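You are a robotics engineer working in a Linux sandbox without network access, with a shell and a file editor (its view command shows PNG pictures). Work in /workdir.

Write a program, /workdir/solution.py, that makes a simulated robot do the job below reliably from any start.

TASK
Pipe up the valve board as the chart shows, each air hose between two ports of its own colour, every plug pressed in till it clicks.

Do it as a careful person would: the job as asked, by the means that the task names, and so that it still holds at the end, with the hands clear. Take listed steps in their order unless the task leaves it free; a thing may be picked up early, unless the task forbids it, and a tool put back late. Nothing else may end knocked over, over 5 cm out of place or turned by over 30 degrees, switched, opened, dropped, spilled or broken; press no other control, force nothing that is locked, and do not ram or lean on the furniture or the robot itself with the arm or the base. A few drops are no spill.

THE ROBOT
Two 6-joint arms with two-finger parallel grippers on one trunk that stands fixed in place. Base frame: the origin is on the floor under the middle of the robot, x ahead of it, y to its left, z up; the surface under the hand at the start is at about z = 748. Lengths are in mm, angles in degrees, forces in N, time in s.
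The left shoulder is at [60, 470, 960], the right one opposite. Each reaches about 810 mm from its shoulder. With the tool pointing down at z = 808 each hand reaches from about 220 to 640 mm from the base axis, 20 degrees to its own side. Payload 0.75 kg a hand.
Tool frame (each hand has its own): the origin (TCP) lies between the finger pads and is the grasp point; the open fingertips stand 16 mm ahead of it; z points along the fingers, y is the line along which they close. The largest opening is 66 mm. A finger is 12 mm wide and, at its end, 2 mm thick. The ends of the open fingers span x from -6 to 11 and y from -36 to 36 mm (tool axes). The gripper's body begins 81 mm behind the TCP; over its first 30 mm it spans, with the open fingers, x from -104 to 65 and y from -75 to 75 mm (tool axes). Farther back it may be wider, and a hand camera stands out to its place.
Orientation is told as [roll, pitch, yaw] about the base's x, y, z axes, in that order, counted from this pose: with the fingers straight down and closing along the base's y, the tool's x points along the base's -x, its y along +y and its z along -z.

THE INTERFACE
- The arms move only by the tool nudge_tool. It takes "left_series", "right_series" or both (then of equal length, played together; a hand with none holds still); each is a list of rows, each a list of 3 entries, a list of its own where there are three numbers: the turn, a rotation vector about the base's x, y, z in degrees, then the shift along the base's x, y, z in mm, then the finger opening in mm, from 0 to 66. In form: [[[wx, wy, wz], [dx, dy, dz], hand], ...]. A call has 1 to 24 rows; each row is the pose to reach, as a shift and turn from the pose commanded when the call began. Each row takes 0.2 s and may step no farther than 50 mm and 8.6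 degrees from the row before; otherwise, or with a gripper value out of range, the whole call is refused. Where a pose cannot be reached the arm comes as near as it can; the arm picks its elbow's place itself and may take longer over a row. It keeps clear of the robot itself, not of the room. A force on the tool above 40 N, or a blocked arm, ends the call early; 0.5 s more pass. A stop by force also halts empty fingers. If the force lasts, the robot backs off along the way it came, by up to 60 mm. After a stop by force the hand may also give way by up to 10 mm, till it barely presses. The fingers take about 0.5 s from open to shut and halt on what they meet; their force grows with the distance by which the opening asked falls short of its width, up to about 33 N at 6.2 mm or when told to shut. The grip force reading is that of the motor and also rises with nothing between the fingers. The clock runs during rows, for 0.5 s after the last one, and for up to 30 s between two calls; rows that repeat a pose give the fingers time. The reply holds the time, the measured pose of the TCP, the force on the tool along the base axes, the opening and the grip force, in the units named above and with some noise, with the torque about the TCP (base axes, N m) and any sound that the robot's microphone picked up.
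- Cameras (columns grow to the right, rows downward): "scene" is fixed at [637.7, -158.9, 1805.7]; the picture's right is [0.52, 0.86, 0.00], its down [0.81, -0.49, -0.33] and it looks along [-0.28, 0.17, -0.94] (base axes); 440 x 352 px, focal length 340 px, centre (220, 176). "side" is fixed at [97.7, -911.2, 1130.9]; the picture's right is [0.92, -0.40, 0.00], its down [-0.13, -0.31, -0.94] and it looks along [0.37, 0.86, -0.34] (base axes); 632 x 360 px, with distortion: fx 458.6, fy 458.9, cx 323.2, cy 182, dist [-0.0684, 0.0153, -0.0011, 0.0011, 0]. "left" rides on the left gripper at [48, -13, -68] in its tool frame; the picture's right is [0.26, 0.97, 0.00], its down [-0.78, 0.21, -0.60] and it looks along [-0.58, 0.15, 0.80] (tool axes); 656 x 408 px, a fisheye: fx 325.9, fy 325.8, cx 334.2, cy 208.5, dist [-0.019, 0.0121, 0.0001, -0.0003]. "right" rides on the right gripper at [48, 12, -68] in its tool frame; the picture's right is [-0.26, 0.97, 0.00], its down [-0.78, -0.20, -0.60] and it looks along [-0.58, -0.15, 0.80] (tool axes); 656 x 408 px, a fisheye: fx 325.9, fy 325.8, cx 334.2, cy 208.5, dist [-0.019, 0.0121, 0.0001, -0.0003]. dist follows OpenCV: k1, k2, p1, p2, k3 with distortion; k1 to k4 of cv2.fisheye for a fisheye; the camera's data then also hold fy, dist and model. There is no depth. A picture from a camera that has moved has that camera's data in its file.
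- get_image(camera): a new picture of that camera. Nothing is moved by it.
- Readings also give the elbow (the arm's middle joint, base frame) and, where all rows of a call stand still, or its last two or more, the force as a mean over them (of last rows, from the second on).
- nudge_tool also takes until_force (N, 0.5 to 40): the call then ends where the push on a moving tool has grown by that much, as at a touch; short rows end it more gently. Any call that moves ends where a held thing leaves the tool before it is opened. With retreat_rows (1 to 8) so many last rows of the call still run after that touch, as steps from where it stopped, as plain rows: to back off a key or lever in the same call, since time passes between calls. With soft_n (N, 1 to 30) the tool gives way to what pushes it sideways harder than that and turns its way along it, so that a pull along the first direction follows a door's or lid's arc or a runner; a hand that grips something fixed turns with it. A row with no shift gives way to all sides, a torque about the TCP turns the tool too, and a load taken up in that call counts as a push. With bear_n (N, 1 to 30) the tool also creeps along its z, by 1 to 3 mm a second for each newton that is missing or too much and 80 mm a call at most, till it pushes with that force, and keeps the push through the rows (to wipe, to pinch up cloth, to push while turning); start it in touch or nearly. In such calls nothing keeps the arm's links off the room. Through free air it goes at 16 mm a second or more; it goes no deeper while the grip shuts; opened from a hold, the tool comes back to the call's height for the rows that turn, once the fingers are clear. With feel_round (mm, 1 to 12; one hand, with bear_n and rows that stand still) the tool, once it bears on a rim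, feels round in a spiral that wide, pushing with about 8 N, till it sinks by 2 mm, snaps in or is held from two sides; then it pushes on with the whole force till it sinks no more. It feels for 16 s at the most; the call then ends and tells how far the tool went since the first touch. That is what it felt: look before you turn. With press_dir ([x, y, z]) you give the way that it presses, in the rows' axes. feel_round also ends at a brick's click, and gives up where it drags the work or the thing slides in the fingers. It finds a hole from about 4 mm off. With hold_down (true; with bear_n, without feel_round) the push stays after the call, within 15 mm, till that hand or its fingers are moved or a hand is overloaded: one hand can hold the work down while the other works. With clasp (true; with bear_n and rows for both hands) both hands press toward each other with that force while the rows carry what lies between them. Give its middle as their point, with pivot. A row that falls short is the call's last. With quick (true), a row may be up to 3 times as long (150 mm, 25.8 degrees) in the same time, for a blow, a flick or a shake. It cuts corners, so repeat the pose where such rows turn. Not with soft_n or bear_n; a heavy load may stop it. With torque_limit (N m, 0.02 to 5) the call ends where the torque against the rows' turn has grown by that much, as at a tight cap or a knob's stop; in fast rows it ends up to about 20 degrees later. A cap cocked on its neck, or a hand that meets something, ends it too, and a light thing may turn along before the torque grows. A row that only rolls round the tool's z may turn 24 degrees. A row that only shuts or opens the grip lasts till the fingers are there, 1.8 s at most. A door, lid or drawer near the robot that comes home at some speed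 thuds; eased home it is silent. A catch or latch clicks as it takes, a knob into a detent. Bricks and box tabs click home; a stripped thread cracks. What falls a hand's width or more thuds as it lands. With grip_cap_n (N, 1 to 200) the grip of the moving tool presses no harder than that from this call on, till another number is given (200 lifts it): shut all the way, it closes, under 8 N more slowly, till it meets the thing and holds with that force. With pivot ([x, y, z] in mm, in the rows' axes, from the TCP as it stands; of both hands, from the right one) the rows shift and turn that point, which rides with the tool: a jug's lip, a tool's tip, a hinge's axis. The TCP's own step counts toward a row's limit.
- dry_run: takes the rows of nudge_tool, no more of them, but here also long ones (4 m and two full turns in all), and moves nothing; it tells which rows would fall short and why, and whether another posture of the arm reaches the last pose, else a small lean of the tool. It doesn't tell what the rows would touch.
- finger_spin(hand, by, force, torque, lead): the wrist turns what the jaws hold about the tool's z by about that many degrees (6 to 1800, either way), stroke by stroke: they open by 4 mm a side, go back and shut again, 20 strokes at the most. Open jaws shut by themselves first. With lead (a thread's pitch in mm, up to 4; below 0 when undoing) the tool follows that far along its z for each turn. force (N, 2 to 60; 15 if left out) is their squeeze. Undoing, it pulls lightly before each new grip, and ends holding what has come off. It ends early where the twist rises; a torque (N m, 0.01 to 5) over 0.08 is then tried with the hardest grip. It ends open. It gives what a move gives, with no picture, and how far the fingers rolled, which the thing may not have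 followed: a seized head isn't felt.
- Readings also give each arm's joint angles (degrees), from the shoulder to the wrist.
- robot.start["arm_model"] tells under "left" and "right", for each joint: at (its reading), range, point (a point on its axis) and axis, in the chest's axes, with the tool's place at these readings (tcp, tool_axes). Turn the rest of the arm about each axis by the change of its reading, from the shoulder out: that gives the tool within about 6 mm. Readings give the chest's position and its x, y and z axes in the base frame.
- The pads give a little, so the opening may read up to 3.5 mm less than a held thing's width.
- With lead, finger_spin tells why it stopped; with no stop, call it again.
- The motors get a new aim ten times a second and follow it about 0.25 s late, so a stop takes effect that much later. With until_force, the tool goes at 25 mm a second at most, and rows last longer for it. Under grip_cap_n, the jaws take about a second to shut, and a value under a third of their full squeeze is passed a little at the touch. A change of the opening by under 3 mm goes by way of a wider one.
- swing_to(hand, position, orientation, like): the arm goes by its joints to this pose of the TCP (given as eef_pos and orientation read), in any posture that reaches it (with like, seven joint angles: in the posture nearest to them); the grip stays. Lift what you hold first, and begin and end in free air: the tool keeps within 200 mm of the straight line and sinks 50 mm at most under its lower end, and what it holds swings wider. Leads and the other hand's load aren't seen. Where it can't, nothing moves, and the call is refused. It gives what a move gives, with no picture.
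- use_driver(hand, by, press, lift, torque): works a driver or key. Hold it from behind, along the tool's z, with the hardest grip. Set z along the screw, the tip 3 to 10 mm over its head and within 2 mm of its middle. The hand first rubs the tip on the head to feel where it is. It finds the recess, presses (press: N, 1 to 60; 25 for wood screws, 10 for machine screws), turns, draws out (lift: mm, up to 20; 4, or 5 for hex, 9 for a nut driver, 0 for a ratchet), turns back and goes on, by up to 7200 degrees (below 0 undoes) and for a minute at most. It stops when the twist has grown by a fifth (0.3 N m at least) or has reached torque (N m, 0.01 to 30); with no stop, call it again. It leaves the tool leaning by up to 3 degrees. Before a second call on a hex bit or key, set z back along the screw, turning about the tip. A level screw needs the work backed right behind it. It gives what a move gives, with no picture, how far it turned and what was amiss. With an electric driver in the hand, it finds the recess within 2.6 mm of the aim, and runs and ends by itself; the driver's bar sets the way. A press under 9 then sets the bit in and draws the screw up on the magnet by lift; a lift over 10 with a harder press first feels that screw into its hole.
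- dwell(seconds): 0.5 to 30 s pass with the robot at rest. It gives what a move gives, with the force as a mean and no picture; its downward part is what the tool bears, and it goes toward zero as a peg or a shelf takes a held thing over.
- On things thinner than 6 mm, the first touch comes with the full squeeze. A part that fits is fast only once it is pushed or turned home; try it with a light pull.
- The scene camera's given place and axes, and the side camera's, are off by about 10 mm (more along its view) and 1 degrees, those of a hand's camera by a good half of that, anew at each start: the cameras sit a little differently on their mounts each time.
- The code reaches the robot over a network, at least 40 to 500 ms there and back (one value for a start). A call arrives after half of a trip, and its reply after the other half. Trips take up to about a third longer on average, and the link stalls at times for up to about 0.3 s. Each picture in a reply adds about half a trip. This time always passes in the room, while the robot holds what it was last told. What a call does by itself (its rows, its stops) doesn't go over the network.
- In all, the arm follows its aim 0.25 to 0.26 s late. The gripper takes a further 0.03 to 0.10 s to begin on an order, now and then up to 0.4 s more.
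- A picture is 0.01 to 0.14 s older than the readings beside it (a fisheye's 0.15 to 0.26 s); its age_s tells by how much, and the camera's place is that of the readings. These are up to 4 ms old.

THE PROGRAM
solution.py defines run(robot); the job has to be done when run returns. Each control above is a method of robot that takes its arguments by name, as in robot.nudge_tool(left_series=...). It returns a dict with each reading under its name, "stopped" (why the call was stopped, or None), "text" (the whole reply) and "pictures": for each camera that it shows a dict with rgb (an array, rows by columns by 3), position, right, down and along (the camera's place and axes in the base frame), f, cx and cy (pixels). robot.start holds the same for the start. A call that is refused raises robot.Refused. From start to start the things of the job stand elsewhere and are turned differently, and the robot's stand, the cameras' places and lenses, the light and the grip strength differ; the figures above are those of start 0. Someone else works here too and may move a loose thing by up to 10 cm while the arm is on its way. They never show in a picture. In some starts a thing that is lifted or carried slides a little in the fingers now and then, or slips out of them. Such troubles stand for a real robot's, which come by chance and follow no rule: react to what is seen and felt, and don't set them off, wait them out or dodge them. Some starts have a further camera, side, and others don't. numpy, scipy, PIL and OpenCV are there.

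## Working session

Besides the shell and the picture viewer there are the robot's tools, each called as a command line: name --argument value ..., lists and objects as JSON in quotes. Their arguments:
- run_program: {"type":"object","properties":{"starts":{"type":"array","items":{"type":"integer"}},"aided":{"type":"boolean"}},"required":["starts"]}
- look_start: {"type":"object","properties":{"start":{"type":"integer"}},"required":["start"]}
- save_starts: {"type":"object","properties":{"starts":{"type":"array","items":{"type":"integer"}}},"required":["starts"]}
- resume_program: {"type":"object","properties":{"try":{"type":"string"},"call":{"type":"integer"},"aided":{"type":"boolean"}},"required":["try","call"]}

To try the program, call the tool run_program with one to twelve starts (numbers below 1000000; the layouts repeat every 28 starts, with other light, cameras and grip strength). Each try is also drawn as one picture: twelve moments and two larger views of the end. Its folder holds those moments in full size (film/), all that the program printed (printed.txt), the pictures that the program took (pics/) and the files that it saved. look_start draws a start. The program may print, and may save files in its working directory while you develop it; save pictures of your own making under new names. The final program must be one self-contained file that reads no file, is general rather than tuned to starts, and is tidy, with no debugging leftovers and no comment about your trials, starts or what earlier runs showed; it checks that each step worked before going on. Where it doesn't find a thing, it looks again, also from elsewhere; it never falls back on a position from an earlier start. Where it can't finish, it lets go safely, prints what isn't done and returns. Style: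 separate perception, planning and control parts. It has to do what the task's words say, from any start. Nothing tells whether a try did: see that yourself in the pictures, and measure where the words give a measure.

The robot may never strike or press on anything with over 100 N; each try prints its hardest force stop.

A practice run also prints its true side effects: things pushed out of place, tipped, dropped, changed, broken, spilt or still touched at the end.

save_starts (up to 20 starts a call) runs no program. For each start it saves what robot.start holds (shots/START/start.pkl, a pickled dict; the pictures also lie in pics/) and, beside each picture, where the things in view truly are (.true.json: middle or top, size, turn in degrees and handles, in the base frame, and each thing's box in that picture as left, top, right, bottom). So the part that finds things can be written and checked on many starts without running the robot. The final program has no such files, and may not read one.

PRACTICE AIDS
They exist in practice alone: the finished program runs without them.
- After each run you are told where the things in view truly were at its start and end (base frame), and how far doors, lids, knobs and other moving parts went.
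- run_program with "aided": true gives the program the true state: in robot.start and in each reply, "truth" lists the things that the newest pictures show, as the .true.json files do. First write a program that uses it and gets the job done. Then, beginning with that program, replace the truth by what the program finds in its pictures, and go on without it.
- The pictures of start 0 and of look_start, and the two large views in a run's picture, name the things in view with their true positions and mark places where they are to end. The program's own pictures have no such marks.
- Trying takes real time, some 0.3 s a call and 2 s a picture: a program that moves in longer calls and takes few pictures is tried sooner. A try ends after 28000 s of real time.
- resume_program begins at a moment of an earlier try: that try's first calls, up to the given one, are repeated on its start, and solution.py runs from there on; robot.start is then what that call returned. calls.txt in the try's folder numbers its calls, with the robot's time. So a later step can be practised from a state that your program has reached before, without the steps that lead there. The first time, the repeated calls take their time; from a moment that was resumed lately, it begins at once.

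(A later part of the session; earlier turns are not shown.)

View /workdir/runs/007_start2/film.png

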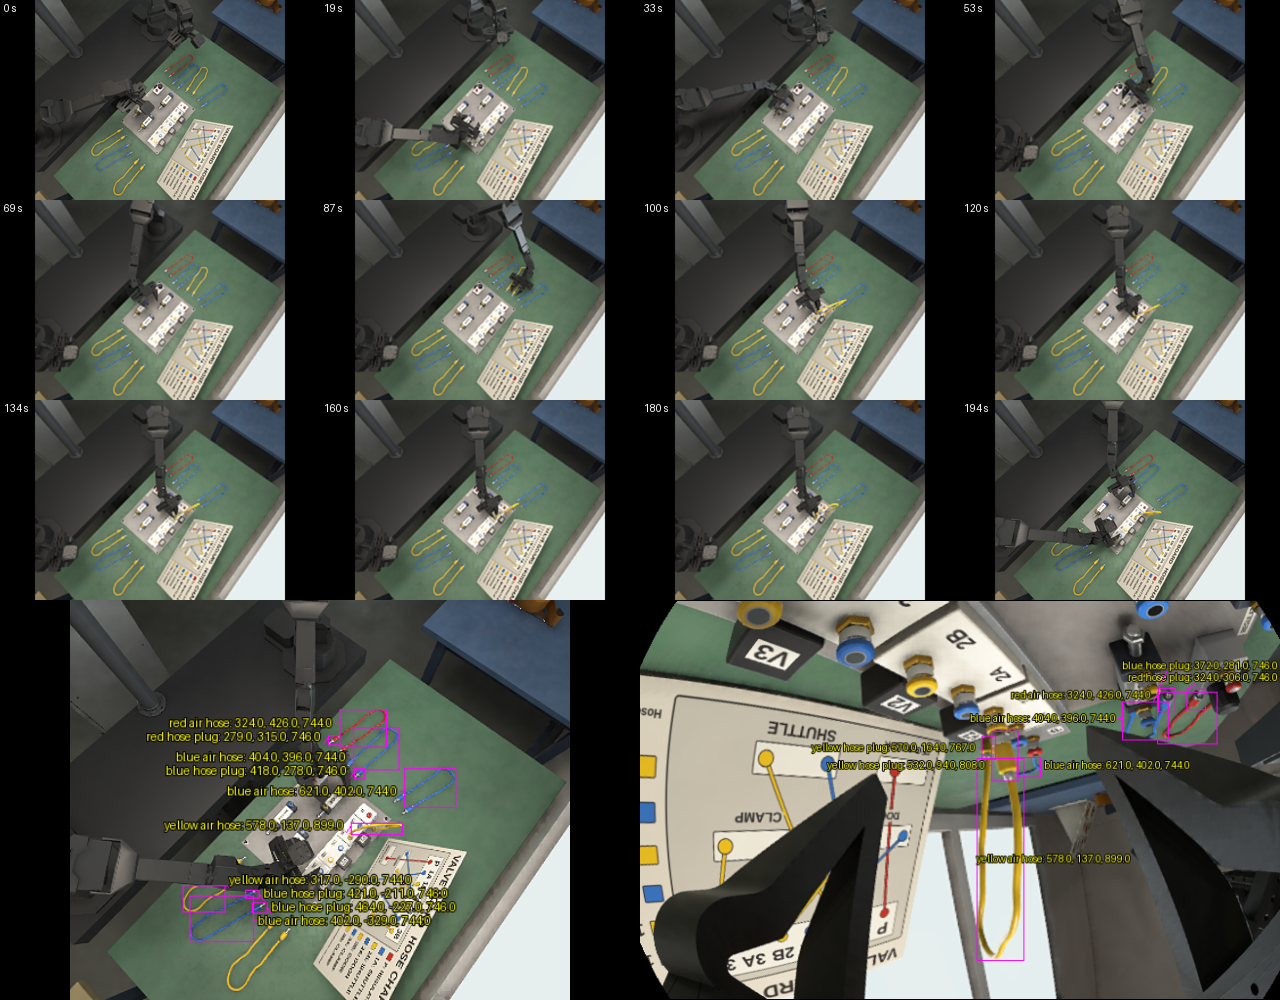

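```bash
cd /workdir && ls && ls src tmp runs dev && wc -l src/*.py && cat src/a_geometry.py src/b_board.py
```

```text
dev
pics
runs
shots
solution.py
src
start0
tmp
dev:
am.py
base.py
exp.py
geo.py
kin.py
per0.py
per1.py

runs:
003_start0
004_start0
004_start17
005_start0
006_start0
006_start12
006_start14
006_start22
006_start23
006_start3
006_start5
006_start8
007_start0
007_start10
007_start13
007_start2
007_start20
007_start5

src:
a_geometry.py
b_board.py
d_plan.py
e_control.py
x_dev.py
x_exp1.py

tmp:
a.png
an6.pkl
an6.py
an6.txt
an6b.py
an6c.py
an6d.pkl
an6d.py
an6e.pkl
an6e.py
an6f.pkl
an6f.py
an6g.py
an6h.py
an6i.py
b.png
ba0.pkl
ba0.py
ba1.pkl
ba1.py
ba2.py
cal6.pkl
fake.py
lib.py
mont.py
t1.py
t2.py
t3.py
t4.py
t5.py
t6.py
  212 src/a_geometry.py
  325 src/b_board.py
  115 src/d_plan.py
  125 src/e_control.py
   23 src/x_dev.py
   67 src/x_exp1.py
  867 total
"""Pipe up the valve board: plug each air hose into the two ports that the chart gives for it.

Lengths are in mm, angles in degrees, forces in N.  The parts of this file:
  geometry    rotations, the cameras, the arms' kinematics
  perception  the board and the self-calibration on it, the chart, hoses and plugs
  planning    grasps, insertion poses and paths that keep clear of the room
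  control     moving an arm, and the skills built on that
  the job     which hose goes where, and in which order
"""
import itertools

import cv2
import numpy as np
from scipy.spatial.transform import Rotation

# ======================================================================================
# Geometry
# ======================================================================================

UP = np.array([0.0, 0.0, 1.0])
SIDES = ("left", "right")


def unit(v):
    v = np.asarray(v, float)
    return v / (np.linalg.norm(v, axis=-1, keepdims=True) + 1e-12)


def rot(vector):
    """The rotation matrix of a rotation vector."""
    return cv2.Rodrigues(np.radians(np.asarray(vector, float)))[0]


def rotvec(matrix):
    return Rotation.from_matrix(matrix).as_rotvec(degrees=True)


def rot_between(a, b):
    """The smallest rotation that takes direction a to direction b."""
    axis = np.cross(a, b)
    return rot(unit(axis) * np.degrees(np.arctan2(np.linalg.norm(axis), np.dot(a, b))))


def angle_between(a, b):
    return np.degrees(np.arccos(np.clip(np.sum(unit(a) * unit(b), axis=-1), -1, 1)))


def wrap(angle):
    return (angle + 180.0) % 360.0 - 180.0


def heading(azimuth):
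    return np.array([np.cos(np.radians(azimuth)), np.sin(np.radians(azimuth)), 0.0])


def azimuth_of(v):
    return np.degrees(np.arctan2(v[1], v[0]))


def tool_axes(azimuth, elevation, camera_up):
    """Axes of a tool that points toward the azimuth, so many degrees below the horizontal."""
    s, c = np.sin(np.radians(elevation)), np.cos(np.radians(elevation))
    z = heading(azimuth) * c - UP * s
    x = (heading(azimuth) * s + UP * c) * (1 if camera_up else -1)
    return np.column_stack([x, np.cross(z, x), z])


def read_pose(reply, side):
    turn = Rotation.from_euler("xyz", reply[side + "_orientation"], degrees=True).as_matrix()
    return np.array(reply[side + "_eef_pos"], float), turn @ np.diag([-1.0, 1.0, -1.0])


def least_squares(residuals, x, priors, rounds=3, scale=1.0):
    """Robust Gauss-Newton; the last so many residuals are priors and keep their full weight."""
    x = np.array(x, float)
    for _ in range(rounds):
        r = residuals(x)
        jacobian = np.array([(residuals(x + 1e-3 * e) - r) / 1e-3 for e in np.eye(len(x))]).T
        weight = 1 / (1 + (r / scale) ** 2)
        weight[len(r) - priors:] = 1
        x -= np.linalg.solve(jacobian.T @ (jacobian * weight[:, None]), jacobian.T @ (weight * r))
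    return x


class Camera:
    """A hand camera's fisheye picture, with the place from which it was taken."""

    def __init__(self, picture):
        self.rgb = picture["rgb"]
        self.p = np.array(picture["position"], float)
        u, _, vt = np.linalg.svd(np.array([picture["right"], picture["down"], picture["along"]], float).T)
        self.R = u @ vt
        self.f = np.array([picture["f"], picture["fy"]], float)
        self.centre = np.array([picture["cx"], picture["cy"]], float)
        self.dist = np.array(picture["dist"][:4], float)
        self.cache = {}

    def placed(self, p, R):
        other = Camera.__new__(Camera)
        other.__dict__.update(self.__dict__, p=p, R=R)
        return other

    def _stretch(self, angle):
        k, a = self.dist, angle * angle
        return 1 + a * (k[0] + a * (k[1] + a * (k[2] + a * k[3])))

    def project(self, points):
        v = (np.asarray(points, float) - self.p) @ self.R
        r = np.hypot(v[..., 0], v[..., 1]) + 1e-9
        angle = np.arctan2(r, v[..., 2])
        return v[..., :2] * (angle * self._stretch(angle) / r)[..., None] * self.f + self.centre

    def ray(self, pixels):
        m = (np.asarray(pixels, float) - self.centre) / self.f
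        r = np.linalg.norm(m, axis=-1) + 1e-12
        angle = r
        for _ in range(5):
            angle = r / self._stretch(angle)
        return np.concatenate([m * (np.sin(angle) / r)[..., None], np.cos(angle)[..., None]], -1) @ self.R.T

    def at_height(self, pixels, z):
        ray = self.ray(pixels)
        return self.p + ray * ((z - self.p[2]) / ray[..., 2])[..., None]

    def shows(self, pixels, margin=4):
        rows, columns = self.rgb.shape[:2]
        u, v = pixels[..., 0], pixels[..., 1]
        in_lens = np.linalg.norm((pixels - self.centre) / self.f, axis=-1) < 1.02
        return (u > margin) & (u < columns - margin) & (v > margin) & (v < rows - margin) & in_lens

    def sample(self, image, points):
        """The image's values where the points (rows by columns by 3) appear."""
        pixels = self.project(points).astype(np.float32)
        return cv2.remap(image, pixels[..., 0], pixels[..., 1], cv2.INTER_LINEAR)


class Kinematics:
    """A six-joint arm with a spherical wrist, from the model that the robot gives."""

    def __init__(self, start, side):
        model = start["arm_model"][side]
        self.side = side
        self.live = [i for i, (low, high) in enumerate(model["range"]) if high > low]
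        self.limits = np.array(model["range"], float)[self.live]
        chest = np.array(start["chest position"], float)
        u, _, vt = np.linalg.svd(np.array(model["tool_axes"], float).T)
        self.tcp, self.axes = np.array(model["tcp"]) + chest, u @ vt
        self.pivots = np.array(model["point"], float)[self.live] + chest
        self.hinges = unit(np.array(model["axis"], float)[self.live])
        self.tcp, self.axes, self.pivots, self.hinges = self.chain(-np.array(model["at"])[self.live])

    def chain(self, q):
        """The tool's place and axes, and each joint's point and axis."""
        R, t, pivots, hinges = np.eye(3), np.zeros(3), [], []
        for pivot, hinge, angle in zip(self.pivots, self.hinges, q):
            pivots.append(R @ pivot + t)
            hinges.append(R @ hinge)
            turn = rot(hinge * angle)
            t, R = t + R @ (pivot - turn @ pivot), R @ turn
        return R @ self.tcp + t, R @ self.axes, np.array(pivots), np.array(hinges)

    def pose(self, q):
        return self.chain(q)[:2]

    def jacobian(self, q):
        p, _, pivots, hinges = self.chain(q)
        return np.vstack([np.radians(np.cross(hinges, p - pivots)).T, hinges.T])

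    def refine(self, q, p, R, rounds=3, trust=0.02):
        """The joint angles near q that give this pose; trust weighs q against the pose."""
        weight = np.array([1, 1, 1, 3, 3, 3.0])
        first = q = np.array(q, float)
        for _ in range(rounds):
            p1, R1 = self.pose(q)
            error = np.r_[p - p1, rotvec(R @ R1.T)] * weight
            J = self.jacobian(q) * weight[:, None]
            q = q + np.linalg.solve(J.T @ J + trust ** 2 * np.eye(6), J.T @ error + trust ** 2 * (first - q))
        return q

    def measured(self, reply):
        """Joint angles that agree best with both the joint and the pose readings."""
        q = np.array(reply[self.side + "_joint angles"], float)[self.live]
        return self.refine(q, *read_pose(reply, self.side), rounds=1, trust=2.0)

    def solutions(self, p, R, margin=4.0):
        """All elbow-up joint angles that give this pose and keep a margin to the joints' limits."""
        base, shoulder, elbow, _, wrist, _ = self.pivots
        turn = R @ self.axes.T
        target = p + turn @ (wrist - self.tcp)
        ahead = np.cross(self.hinges[1], UP)
        q1 = wrap(azimuth_of(target - base) - azimuth_of(ahead)) * np.sign(self.hinges[0][2])
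        upper, fore = [complex(v @ ahead, v[2]) for v in (elbow - shoulder, wrist - elbow)]
        reach = complex(np.hypot(*(target - base)[:2]), target[2] - shoulder[2])
        cosine = (abs(reach) ** 2 - abs(upper) ** 2 - abs(fore) ** 2) / (2 * abs(upper) * abs(fore))
        if abs(cosine) > 1:
            return []
        q3 = np.angle(fore / upper) + np.arccos(cosine)
        q2 = np.angle((upper + fore * np.exp(-1j * q3)) / reach)
        arm = np.r_[q1, np.degrees([q2, q3])]
        for hinge, angle in zip(self.hinges, arm):
            turn = rot(hinge * angle).T @ turn
        roll, pitch = self.hinges[3], self.hinges[4]
        frame = np.column_stack([roll, pitch, np.cross(roll, pitch)])
        m = frame.T @ turn @ frame
        a, b, c = np.degrees([np.arctan2(m[1, 0], -m[2, 0]), np.arccos(np.clip(m[0, 0], -1, 1)),
                              np.arctan2(m[0, 1], m[0, 2])])
        sense = np.sign(roll @ self.hinges[5])
        found = [np.r_[arm, wrap(a + half), pitched, wrap(sense * (c + half))] for half, pitched in ((0, b), (180, -b))]
        return [q for q in found if self.allows(q, margin)]

    def allows(self, q, margin=0.0):
        return bool(np.all(q > self.limits[:, 0] + margin) and np.all(q < self.limits[:, 1] - margin))


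# ======================================================================================
# Perception: the board, and the arms' calibration on it
# ======================================================================================

# The ports' mouths in the board's own axes, from the middle port of the valve block.
PORTS = {
    "P": (0, 132, "red"), "1A": (0, 88, "blue"), "1B": (0, 44, "yellow"), "2A": (0, 0, "blue"),
    "2B": (0, -44, "yellow"), "3A": (0, -88, "blue"), "3B": (0, -132, "yellow"),
    "DOOR A": (-115, 143, "blue"), "DOOR B": (-115, 67, "yellow"),
    "CLAMP A": (-115, -37, "blue"), "CLAMP B": (-115, -113, "yellow"),
    "REGULATOR": (-198, 105.2, "red"), "SHUTTLE A": (-198, 3, "blue"), "SHUTTLE B": (-198, -73, "yellow"),
}
PORT_PLACE = {name: np.array([x, y, 0.0]) for name, (x, y, _) in PORTS.items()}
PORT_COLOUR = {name: colour for name, (_, _, colour) in PORTS.items()}
COLOURS = ("red", "blue", "yellow")
CAP_PROFILE = ((0, 6.6), (-1.1, 7.45), (-2.8, 7.6), (-4.4, 6.4))  # height and radius of a port's cap
BORE_RADIUS = 4.0
PORT_HEIGHT = 55.0  # over the table
ROUGH_TABLE_Z = 740.0


def tints(rgb):
    """How much of each hose colour every pixel holds."""
    r, g, b = np.moveaxis(rgb.astype(np.float32), -1, 0)
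    return {"red": r - np.maximum(g, b),
            "yellow": np.minimum(r, 1.15 * g) - b - 2 * np.maximum(0, 0.75 * r - g),
            "blue": b - np.maximum(r, 0.5 * (r + g)) - 2 * np.maximum(0, g - b)}


def colour_maps(camera, colour):
    """A picture's tint in this colour: as it is, and as a share of the brightness."""
    if colour not in camera.cache:
        smooth = cv2.GaussianBlur(camera.rgb.astype(np.float32), (0, 0), 0.6)
        for name, tint in tints(smooth).items():
            camera.cache[name] = tint, np.clip(tint / (smooth.max(axis=2) + 20), 0, 0.45)
    return camera.cache[colour]


def ground_grid(low, high, z, scale):
    """Points of a level plane, so many to the mm; rows run along x and columns along y."""
    x, y = np.meshgrid(np.arange(low[0], high[0], 1 / scale), np.arange(low[1], high[1], 1 / scale), indexing="ij")
    return np.stack([x, y, np.full_like(x, z)], axis=-1)


def circle(centre, axis, radius, count=32):
    u = unit(np.cross(axis, [0.6, 0.8, 0] if abs(axis[2]) > 0.7 else UP))
    angles = np.arange(count) * 2 * np.pi / count
    return centre + radius * (np.outer(np.cos(angles), u) + np.outer(np.sin(angles), np.cross(axis, u)))


def cap_points(port):
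    return np.vstack([circle(port + height * UP, UP, radius) for height, radius in CAP_PROFILE])


def outline(camera, points, count):
    """Evenly spaced points on the outline of a convex body, with their outward normals in the picture."""
    pixels = camera.project(points)
    hull = cv2.convexHull(pixels.astype(np.float32), returnPoints=False).ravel()
    hull = np.r_[hull, hull[0]]
    along = np.r_[0, np.cumsum(np.linalg.norm(np.diff(pixels[hull], axis=0), axis=1))]

    def at(s):
        return np.stack([np.interp(s % along[-1], along, points[hull, k]) for k in range(3)], axis=1)

    s = np.arange(count) * along[-1] / count
    tangent = unit(camera.project(at(s + 1)) - camera.project(at(s - 1)))
    normal = np.c_[tangent[:, 1], -tangent[:, 0]]
    pixels = camera.project(at(s))
    return at(s), normal * np.sign(np.sum((pixels - pixels.mean(axis=0)) * normal))


def falling_edges(image, pixels, normals, reach):
    """How far along each normal the image falls most steeply, and by how much."""
    steps = np.arange(-reach - 1, reach + 1.01, 0.5)
    line = pixels[:, None] + normals[:, None] * steps[None, :, None]
    across = np.c_[-normals[:, 1], normals[:, 0]][:, None]
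    values = np.mean([cv2.remap(image, (line + k * across).astype(np.float32), None, cv2.INTER_LINEAR,
                                borderMode=cv2.BORDER_REPLICATE) for k in (-0.7, 0, 0.7)], axis=0)
    fall, steps = values[:, :-2] - values[:, 2:], steps[1:-1]
    best = np.argmax((fall * np.exp(-0.5 * (steps / reach) ** 2))[:, 1:-1], axis=1) + 1
    before, peak, after = [fall[np.arange(len(fall)), best + k] for k in (-1, 0, 1)]
    return steps[best] + 0.5 * np.clip(0.5 * (before - after) / np.minimum(before - 2 * peak + after, -1e-6), -1, 1), peak


def find_board(camera):
    """The board's origin and turn, from the coloured rings in a view from above; None if it isn't seen."""
    scale, z = 1.5, ROUGH_TABLE_Z + PORT_HEIGHT
    grid = ground_grid((180, -340), (760, 340), z, scale)
    top = camera.sample(camera.rgb, grid)
    dy, dx = np.mgrid[-16:17, -16:17] / scale
    radius, angle = np.hypot(dx, dy), np.arctan2(dy, dx)
    marks = []
    for colour, tint in tints(top).items():
        share = np.clip(tint / (top.max(axis=2) + 25.0), 0, 0.5).astype(np.float32)

        def mean_over(mask):
            return cv2.filter2D(share, -1, (mask / mask.sum()).astype(np.float32))

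        ring = np.min([mean_over((radius > 4.2) & (radius < 6.3) & (np.cos(angle - a) > 0.5))
                       for a in np.arange(4) * np.pi / 2], axis=0)
        score = ring - mean_over(radius < 2.6)
        peaks = (score == cv2.dilate(score, np.ones((13, 13)))) & (score > 0.05)
        marks += [(s, colour, complex(*p[:2])) for s, p in zip(score[peaks], grid[peaks])]
    marks = sorted(marks, key=lambda mark: -mark[0])[:30]
    if len(marks) < 4:
        return None
    seen = np.array([mark[2] for mark in marks])
    model = np.array([complex(x, y) for x, y, _ in PORTS.values()])
    alike = np.array([[colour == mark[1] for mark in marks] for colour in PORT_COLOUR.values()])
    best_score, best = 3.5, None
    for (i, a), (j, b) in itertools.combinations(zip(*np.nonzero(alike)), 2):
        if abs(model[i] - model[j]) < 70:
            continue
        factor = (seen[a] - seen[b]) / (model[i] - model[j])
        if abs(np.angle(factor)) > 0.6 or not 0.85 < abs(factor) < 1.15:
            continue
        placed = seen[a] + factor * (model - model[i])
        miss = np.where(alike, np.abs(placed[:, None] - seen), 1e3).min(axis=1)
        score = np.maximum(0, 1 - (miss / 10) ** 2).sum()
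        if score > best_score:
            origin = placed.mean() - model.mean() * factor / abs(factor)
            best_score, best = score, np.array([origin.real, origin.imag, z, np.degrees(np.angle(factor))])
    return best


def cap_candidates(camera, port, colour, reach):
    """The pixels near a port's expected place where a cap of its colour may be, with their scores."""
    pixels = camera.project(cap_points(port))
    centre = pixels.mean(axis=0)
    half, reach = int(np.abs(pixels - centre).max() * 1.5) + 3, int(reach)
    if half > 80 or not camera.shows(centre, -reach / 2):
        return []

    def fill(outline_pixels, value):
        cv2.fillConvexPoly(mask, cv2.convexHull(((outline_pixels - centre + half) * 16).astype(np.int32)), value, shift=4)

    mask = np.zeros((2 * half + 1, 2 * half + 1), np.uint8)
    fill(pixels, 1)
    band = cv2.dilate(mask, cv2.getStructuringElement(cv2.MORPH_ELLIPSE, (2 * max(2, half // 4) + 1,) * 2)) - mask
    fill(camera.project(circle(port, UP, BORE_RADIUS)), 0)
    template = (mask / max(1, mask.sum()) - band / band.sum()).astype(np.float32)
    shift = np.float32([[1, 0, half + reach - centre[0]], [0, 1, half + reach - centre[1]]])
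    patch = cv2.warpAffine(colour_maps(camera, colour)[1], shift, (2 * (half + reach) + 1,) * 2)
    score = cv2.matchTemplate(patch, template, cv2.TM_CCORR)
    peaks = (score == cv2.dilate(score, np.ones((9, 9)))) & (score > 0.12)
    found = [(score[i, j], camera.project(port) + [j - reach, i - reach]) for i, j in zip(*np.nonzero(peaks))]
    return sorted(found, key=lambda item: -item[0])[:3]


def measure_cap(camera, port, colour, pixel):
    """The pixel of a port's mouth, from its cap's edges near the given pixel; None if they are poor."""
    rim, rim_normals = outline(camera, cap_points(port), 24)
    bore, bore_normals = outline(camera, circle(port, UP, BORE_RADIUS), 12)
    offsets = camera.project(np.vstack([rim, bore])) - camera.project(port)
    normals = np.vstack([rim_normals, -bore_normals])
    for reach in (3, 2):
        off, fall = falling_edges(colour_maps(camera, colour)[0], pixel + offsets, normals, reach)
        strength = np.clip(fall / max(np.percentile(fall, 75), 5), 0, 1) ** 1.5 * camera.shows(pixel + offsets)
        weight = strength
        for _ in range(3):
            rows = normals * weight[:, None]
            shift = np.linalg.solve(rows.T @ rows + 0.05 * np.eye(2), rows.T @ (off * weight))
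            weight = strength / np.sqrt(1 + ((off - normals @ shift) / 0.8) ** 2)
        pixel = pixel + shift
    return pixel if np.linalg.eigvalsh(rows.T @ rows)[0] > 2.5 else None


class Calibration:
    """A Kalman filter for the board's place, each arm's joint offsets and each hand camera's seat."""

    BOARD_SPREAD = (25, 25, 8, 4)
    # Six joint offsets, the camera's shift and turn, the arm's foot's shift and lean.
    ARM_SPREAD = (0.8, 0.5, 0.6, 2.0, 1.8, 1.8, 4, 4, 9, 0.5, 0.5, 0.5, 1.5, 1.5, 1.0, 0.3, 0.3)
    JITTER = (0.3, 0.3, 0.3, 0.08, 0.08, 0.08)  # of a camera's pose, from one picture to the next

    def __init__(self, start, kinematics):
        self.kinematics = kinematics
        self.x = np.zeros(38)
        self.cov = np.diag(np.r_[self.BOARD_SPREAD, self.ARM_SPREAD, self.ARM_SPREAD] ** 2)
        self.slots = {"left": np.arange(4, 21), "right": np.arange(21, 38)}
        self.seats = {}
        for side in SIDES:
            camera, (p, R) = Camera(start["pictures"][side]), read_pose(start, side)
            self.seats[side] = R.T @ (camera.p - p), R.T @ camera.R

    def set_board(self, board):
        self.x[:4] = board
        self.cov[:4, :] = self.cov[:, :4] = 0
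        self.cov[:4, :4] = np.diag(np.square(self.BOARD_SPREAD))

    @property
    def table_z(self):
        return self.x[2] - PORT_HEIGHT

    def from_board(self, points, x=None):
        x = self.x if x is None else x
        return x[:3] + np.asarray(points, float) @ rot(UP * x[3]).T

    def to_board(self, points):
        return (np.asarray(points, float) - self.x[:3]) @ rot(UP * self.x[3])

    def port(self, name):
        return self.from_board(PORT_PLACE[name])

    def _foot(self, side, x):
        error, shoulder = x[self.slots[side][12:]], self.kinematics[side].pivots[1]
        lean = rot([error[3], error[4], 0])
        return shoulder + error[:3] - lean @ shoulder, lean

    def tool(self, side, q, x=None):
        """The tool's true place and axes at these joint readings."""
        x = self.x if x is None else x
        p, R = self.kinematics[side].pose(q + x[self.slots[side][:6]])
        shift, lean = self._foot(side, x)
        return shift + lean @ p, lean @ R

    def readings_for(self, side, p, R, near=None):
        """The joint readings at which the tool truly has this pose: all there are, or the one near some."""
        shift, lean = self._foot(side, self.x)
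        kinematics, offsets = self.kinematics[side], self.x[self.slots[side][:6]]
        p, R = lean.T @ (p - shift), lean.T @ R
        if near is not None:
            return kinematics.refine(near + offsets, p, R) - offsets
        return [q - offsets for q in kinematics.solutions(p, R, margin=0) if kinematics.allows(q - offsets, 4)]

    def seat(self, side, x=None):
        """A hand camera's true place and axes in its tool's frame."""
        error = (self.x if x is None else x)[self.slots[side][6:12]]
        p, R = self.seats[side]
        return p + R @ error[:3], R @ rot(error[3:])

    def view(self, side, picture, q):
        """A hand camera's picture, placed where it truly was taken; q is about the arm's reading then."""
        camera, (p, R) = Camera(picture), self.seats[side]
        axes = camera.R @ R.T
        camera.side, camera.q = side, self.kinematics[side].refine(q, camera.p - axes @ p, axes, rounds=2, trust=0.5)
        return self.place(camera)

    def place(self, camera, x=None, jitter=np.zeros(6)):
        p, R = self.tool(camera.side, camera.q, x)
        seat_p, seat_R = self.seat(camera.side, x)
        camera = camera.placed(p + R @ seat_p + jitter[:3], rot(jitter[3:]) @ R @ seat_R)
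        axes = camera.R @ seat_R.T
        camera.tool = camera.p - axes @ seat_p, axes
        return camera

    def _predict(self, camera, names, x):
        """The ports' pixels, and how they vary with the filter's state and with the picture's jitter."""
        places = np.array([PORT_PLACE[name] for name in names])

        def pixels(state, jitter=np.zeros(6)):
            return self.place(camera, state, jitter).project(self.from_board(places, state))

        centre, by_state = pixels(x), np.zeros((len(names), 2, len(x)))
        for i in np.r_[0:4, self.slots[camera.side]]:
            by_state[..., i] = (pixels(x + 1e-3 * np.eye(len(x))[i]) - centre) / 1e-3
        by_jitter = np.stack([(pixels(x, 1e-2 * j) - centre) / 1e-2 for j in np.diag(self.JITTER)], axis=-1)
        return centre, by_state, by_jitter

    def _match(self, camera, names):
        """The ports whose caps are seen in places that one correction explains, with their pixels."""
        camera = self.place(camera)
        names = [n for n in names if unit(self.port(n) - camera.p) @ camera.R[:, 2] > 0.3]
        if not names:
            return {}
        centre, by_state, by_jitter = self._predict(camera, names, self.x)
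        spread = np.concatenate([by_state @ np.linalg.cholesky(self.cov), 2 * by_jitter], axis=-1)
        found = [(k, score, pixel) for k, name in enumerate(names) for score, pixel in cap_candidates(
            camera, self.port(name), PORT_COLOUR[name], min(70, 4 + 2.5 * np.linalg.norm(spread[k], 2)))]
        if not found:
            return {}
        index, score, pixel = map(np.array, zip(*found))
        tolerance = np.array([1.5 + 400 / np.linalg.norm(self.port(names[k]) - camera.p) for k in index])
        spread, miss = spread[index] / tolerance[:, None, None], (pixel - centre[index]) / tolerance[:, None]
        best_support, best = 0.0, []
        seeds = [[i] for i in range(len(index))]
        seeds += [[i, j] for i, j in itertools.combinations(range(len(index)), 2) if index[i] != index[j]]
        for members in seeds:
            for gate in (3, 1.5, 1):
                rows = 2 * spread[members].reshape(-1, spread.shape[-1])
                change = rows.T @ np.linalg.solve(rows @ rows.T + np.eye(len(rows)), 2 * miss[members].ravel())
                error = np.linalg.norm(spread @ change - miss, axis=1)
                members = [i for i in np.nonzero(error < gate)[0] if error[i] == error[index == index[i]].min()]
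                if not members:
                    break
            support = np.sum(np.minimum(score[members] / 0.3, 1) * (1 - 0.5 * error[members] ** 2)) - 0.05 * change @ change
            if support > best_support:
                best_support, best = support, members
        return {names[index[i]]: pixel[i] for i in best}

    def _correct(self, camera, seen):
        """The state and covariance that follow from these ports' pixels, and the picture's own jitter."""
        names, pixels = list(seen), np.array(list(seen.values()))
        distance = np.linalg.norm(np.array([self.port(name) for name in names]) - camera.p, axis=1)
        variance = np.repeat(0.3 ** 2 + (45 / distance) ** 2, 2)
        x, doubt = self.x, np.ones(len(variance))
        for _ in range(3):
            centre, by_state, by_jitter = self._predict(camera, names, x)
            H, G = by_state.reshape(-1, len(x)), by_jitter.reshape(-1, 6)
            innovation = (pixels - centre).ravel() + H @ (x - self.x)
            inverse = np.linalg.inv(H @ self.cov @ H.T + G @ G.T + np.diag(variance * doubt))
            x = self.x + self.cov @ H.T @ inverse @ innovation
            doubt = 1 + (variance * doubt * (inverse @ innovation)) ** 2 / variance / 2
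        cov = self.cov - self.cov @ H.T @ inverse @ H @ self.cov
        return x, (cov + cov.T) / 2, G.T @ inverse @ innovation * self.JITTER

    def learn(self, camera, names):
        """Updates the filter on these open ports; returns the picture placed anew, with the ports that it showed."""
        seen = self._match(camera, names)
        if seen:
            x, _, jitter = self._correct(camera, seen)
            seen = {name: measure_cap(self.place(camera, x, jitter), self.from_board(PORT_PLACE[name], x),
                                      PORT_COLOUR[name], pixel) for name, pixel in seen.items()}
            seen = {name: pixel for name, pixel in seen.items() if pixel is not None}
        unsure = np.sqrt(np.diag(self.cov)[self.slots[camera.side][:6]]).max() > 1.2
        jitter = np.zeros(6)
        if len(seen) >= (4 if unsure else 1):
            self.x, self.cov, jitter = self._correct(camera, seen)
        else:
            seen = {}
        camera = self.place(camera, self.x, jitter)
        camera.ports = list(seen)
        return camera
```

```bash
cd /workdir && cat src/d_plan.py src/e_control.py
```

```text
# ======================================================================================
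# Planning
# ======================================================================================

# What stands on the board, in its axes: x from, x to, y from, y to, top.
BOARD_BOXES = np.array([
    (-250, 45, -185, 185, -47), (-42, 14, -155, 155, -19), (14, 42, -135, 90, -20),
    (-131, -99, 55, 155, -19), (-121, -109, 18, 55, -28), (-131, -99, -125, -25, -19), (-121, -109, -162, -125, -28),
    (-214, -182, -85, 15, -19), (-204, -192, -122, -85, -28), (-230, -180, 88, 152, -17), (-212, -184, 119, 148, 13),
] + [(x - 8, x + 8, y - 8, y + 8, 0) for x, y, _ in PORTS.values()], float)
PLUG_STAND = 32.0  # how far a seated plug stands over its port


def hand_spheres(side, width):
    """The gripper as spheres in the tool's frame: x, y, z and radius; the fingers' come first."""
    spheres = []
    for sign, z in itertools.product((1, -1), (14.5, 8, 0, -10, -22, -38, -55)):
        half, radius = 5 + 0.235 * (16 - z), 1 + 0.165 * (16 - z)
        spheres += [(3 + k * (half - radius), sign * (width / 2 + radius), z, radius) for k in (-1, 1)]
    spheres += [(0, sign * (width / 2 + 12), -70, 20) for sign in (1, -1)]
    spheres += [(x, y, -94, 16) for x in (-16, 16) for y in (-58, -30, 0, 30, 58)]
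    spheres += [(0, 0, z, 36) for z in (-125, -160, -195)]
    lens = -14 if side == "left" else 14
    spheres += [(54, lens, -76, 16), (35, lens, -92, 10), (-80, 0, -100, 27), (-50, 0, -118, 18)]
    return np.array(spheres, float)


FINGER_SPHERES = 28


def box_distance(points, boxes):
    """Each point's distance from the nearest of the boxes, which stand on the table."""
    x, y, z = points.T[:, :, None]
    gaps = np.stack([np.maximum(boxes[:, 0] - x, x - boxes[:, 1]), np.maximum(boxes[:, 2] - y, y - boxes[:, 3]),
                     z - boxes[:, 4]])
    return (np.linalg.norm(np.maximum(gaps, 0), axis=0) + np.minimum(gaps.max(axis=0), 0)).min(axis=1)


class Room:
    """What the arms have to keep clear of."""

    def __init__(self, calibration):
        self.calibration = calibration
        self.seated = set()
        self.arms = {}

    def arm_spheres(self, side, q, width):
        p, R = self.calibration.tool(side, q)
        hand = hand_spheres(side, width)
        _, _, elbow, _, wrist, _ = self.calibration.kinematics[side].chain(q)[2]
        forearm = np.c_[np.linspace(wrist, elbow, 6)[1:], np.full(5, 38.0)]
        return np.vstack([np.c_[p + hand[:, :3] @ R.T, hand[:, 3]], forearm])

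    def distance(self, points):
        """Each point's distance from the table, the board with its seated plugs, and the chart."""
        points = self.calibration.to_board(points)
        plugs = [(x - 7, x + 7, y - 7, y + 7, PLUG_STAND) for x, y, _ in map(PORTS.get, self.seated)]
        height = points[:, 2] + PORT_HEIGHT
        chart = np.max([75 + 0.3 * height - points[:, 0], np.abs(points[:, 1]) - 170, height - 260], axis=0)
        return np.min([box_distance(points, np.vstack([BOARD_BOXES] + plugs)), height, chart], axis=0)

    def gaps(self, side, q, width):
        """The clearance of each of an arm's spheres, from the room and from the other arm."""
        spheres = self.arm_spheres(side, q, width)
        gaps = self.distance(spheres[:, :3])
        for other, arm in self.arms.items():
            if other != side:
                others = self.arm_spheres(other, arm.q, arm.width)[FINGER_SPHERES - 4:]
                apart = np.linalg.norm(spheres[:, None, :3] - others[:, :3], axis=-1) - others[:, 3]
                gaps = np.minimum(gaps, apart.min(axis=1) - 25)
        return gaps - spheres[:, 3]


def joint_line(q0, q1, step=6.0):
    return list(np.linspace(q0, q1, int(np.abs(q1 - q0).max() / step) + 2)[1:])


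def wrist_cost(q):
    """How awkward a posture is: near the wrist's singularity it is hard to steer."""
    return max(0, 28 - q[4]) ** 2 / 8 + max(0, abs(q[3]) - 95) / 4 + max(0, 25 - q[2]) / 2


def postures(calibration, side, p, R):
    """The joint readings for a pose, with the wrist bent the usual way."""
    return [q for q in calibration.readings_for(side, p, R) if q[4] > 14]


def plan_route(room, side, q0, q1, width, margin=25.0):
    """Joint waypoints from one posture to another that keep clear of the room; None if there are none."""
    calibration = room.calibration

    def raised(q, height):
        p, R = calibration.tool(side, q)
        if height == 0:
            return q
        for lean in (0, 0.3, 0.6):
            back = calibration.kinematics[side].pivots[1] - p
            found = postures(calibration, side, p + UP * height + unit(back) * height * lean, R)
            if found and np.abs(found[0] - q).max() < 70:
                return found[0]
        return q + np.array([0, -height / 9, 0, 0, 0, 0])

    def clearance(q):
        return room.gaps(side, q, width).min()

    first, last = clearance(q0), clearance(q1)
    for up, down in sorted(itertools.product((0, 50, 110, 180), repeat=2), key=sum):
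        corners = [q0, raised(q0, up), raised(q1, down), q1]
        path = [q for a, b in zip(corners, corners[1:]) for q in joint_line(a, b)]
        if all(clearance(q) > min(margin, first - 2 + 0.3 * np.abs(q - q0).max(), last - 2 + 0.3 * np.abs(q - q1).max())
               for q in path):
            return corners[1:]
    return None


# ======================================================================================
# Control
# ======================================================================================

class Trouble(Exception):
    """A step didn't work."""


class Arm:
    """Moves one arm to true poses, making up for its calibration and for its joints' friction and sag."""

    def __init__(self, robot, side, room):
        self.robot, self.side, self.room, self.calibration = robot, side, room, room.calibration
        self.kinematics = self.calibration.kinematics[side]
        self.width = 66.0
        self._take(robot.start)
        self.command = self.q.copy()
        room.arms[side] = self

    def _take(self, reply):
        self.reply = reply
        self.q = self.kinematics.measured(reply)

    @property
    def pose(self):
        return self.calibration.tool(self.side, self.q)

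    @property
    def opening(self):
        return self.reply[self.side + "_width"]

    def wake(self):
        """Makes the commanded pose a known one."""
        p, R = self.kinematics.pose(self.q)
        orientation = Rotation.from_matrix(R @ np.diag([-1.0, 1.0, -1.0])).as_euler("xyz", degrees=True)
        self.command = self.kinematics.refine(self.q, p + 15 * UP, R)
        self._take(self.robot.swing_to(hand=self.side, position=(p + 15 * UP).tolist(), orientation=orientation.tolist()))

    def _lag_band(self, q):
        """By how much each joint's command leads its reading when it turns backward, and when forward."""
        p, R, pivots, hinges = self.kinematics.chain(q)
        loads = ((1, (pivots[1] + pivots[2]) / 2, 9.8), (2, (pivots[2] + pivots[4]) / 2, 7.8), (5, p - 110 * R[:, 2], 8.8))
        torque = np.zeros(6)
        for last, centre, weight in loads:
            torque[:last + 1] += np.sum(hinges * np.cross(centre - pivots, -UP * weight), axis=1)[:last + 1] / 1000
        low = np.array([0, -0.32, -0.2, -0.8, -0.4, 0]) * torque - [0.12, 0, 0.02, 0.2, 0.22, 0.2]
        high = np.array([0, -0.033, -0.08, -0.8, -0.4, 0]) * torque + [0.12, 0, 0.37, 0.2, 0.16, 0.2]
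        return np.minimum(low, high), np.maximum(low, high)

    def _commands(self, path):
        """The commands that make the joints follow this path."""
        q, lag, commands = self.q, self.command - self.q, []
        for goal in path:
            low, high = self._lag_band(goal)
            share, lag = np.clip((goal - q) / 0.12, -1, 1), np.clip(lag, low, high)
            lag = lag + np.abs(share) * (np.where(share > 0, high, low) - lag)
            q = goal
            commands.append(q + lag)
        return commands

    def send(self, commands, width=None, hold=0, **options):
        """Plays joint commands as rows; returns why the robot stopped, or None."""
        self.width = self.width if width is None else float(width)
        rows, last = [], self.command
        for command in commands:
            (p0, R0), (p1, R1) = self.kinematics.pose(last), self.kinematics.pose(command)
            count = int(max(np.linalg.norm(p1 - p0) / 44, np.linalg.norm(rotvec(R1 @ R0.T)) / 7.8,
                            np.abs(command - last).max() / 12)) + 1
            rows += list(np.linspace(last, command, count + 1)[1:])
            last = command
        rows += [last] * hold
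        for chunk in np.array_split(np.array(rows), -(-len(rows) // 24)):
            p0, R0 = self.kinematics.pose(self.command)
            series = [[rotvec(R @ R0.T).tolist(), (p - p0).tolist(), self.width] for p, R in map(self.kinematics.pose, chunk)]
            self._take(self.robot.nudge_tool(**{self.side + "_series": series}, **options))
            self.command = chunk[-1]
            if self.reply["stopped"] or "commanded pose is now" in self.reply["text"]:
                self.command = self.q.copy()
                return self.reply["stopped"] or "fell short"
        return None

    def follow(self, corners, width=None, speed=1.0, hold=0):
        """Goes through joint waypoints, gently at both ends."""
        corners = np.array([self.q] + list(corners))
        fine = np.vstack([corners[:1]] + [joint_line(a, b, 4.0) for a, b in zip(corners, corners[1:])])
        poses = [self.kinematics.pose(q) for q in fine]
        steps = [max(np.linalg.norm(p1 - p0) / 36, np.linalg.norm(rotvec(R1 @ R0.T)) / 7.2, np.abs(b - a).max() / 10, 1e-6)
                 for (p0, R0), (p1, R1), a, b in zip(poses, poses[1:], fine, fine[1:])]
        along = np.r_[0, np.cumsum(steps)]
        pace = np.ones(int(along[-1] / speed + 1.3) + (along[-1] > 1.5 * speed))
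        pace[[0, -1]] = 0.4
        marks = np.cumsum(pace) / pace.sum() * along[-1]
        path = np.array([np.interp(marks, along, joint) for joint in fine.T]).T
        return self.send(self._commands(path), width, hold)

    def travel(self, q, width=None, speed=1.0, hold=0, margin=25.0):
        """Goes to a posture by a planned route."""
        route = plan_route(self.room, self.side, self.q, q, self.width if width is None else width, margin)
        if route is None:
            raise Trouble(f"the {self.side} arm found no clear way")
        stopped = self.follow(route, width, speed, hold)
        if stopped:
            raise Trouble(stopped)

    def line(self, p, R=None, width=None, step=12.0, hold=0, **options):
        """Takes the tool straight to a true pose, so many mm to the row."""
        p0, R0 = self.pose
        turn = np.zeros(3) if R is None else rotvec(R @ R0.T)
        count = int(max(np.linalg.norm(p - p0) / step, np.linalg.norm(turn) / 5)) + 1
        path = [self.q]
        for share in np.arange(1, count + 1) / count:
            path.append(self.calibration.readings_for(self.side, p0 + share * (p - p0), rot(share * turn) @ R0, path[-1]))
            if not self.kinematics.allows(path[-1]) or np.abs(path[-1] - path[-2]).max() > 25:
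                raise Trouble(f"the {self.side} arm can't go straight there")
        return self.send(self._commands(path[1:]), width, hold, **options)

    def grip(self, width, rows=3, **options):
        return self.send([self.command] * rows, width, **options)

    def look(self):
        """A picture from this hand's camera, at rest."""
        picture = self.robot.get_image(camera=self.side)["pictures"][self.side]
        return self.calibration.view(self.side, picture, self.q)
```

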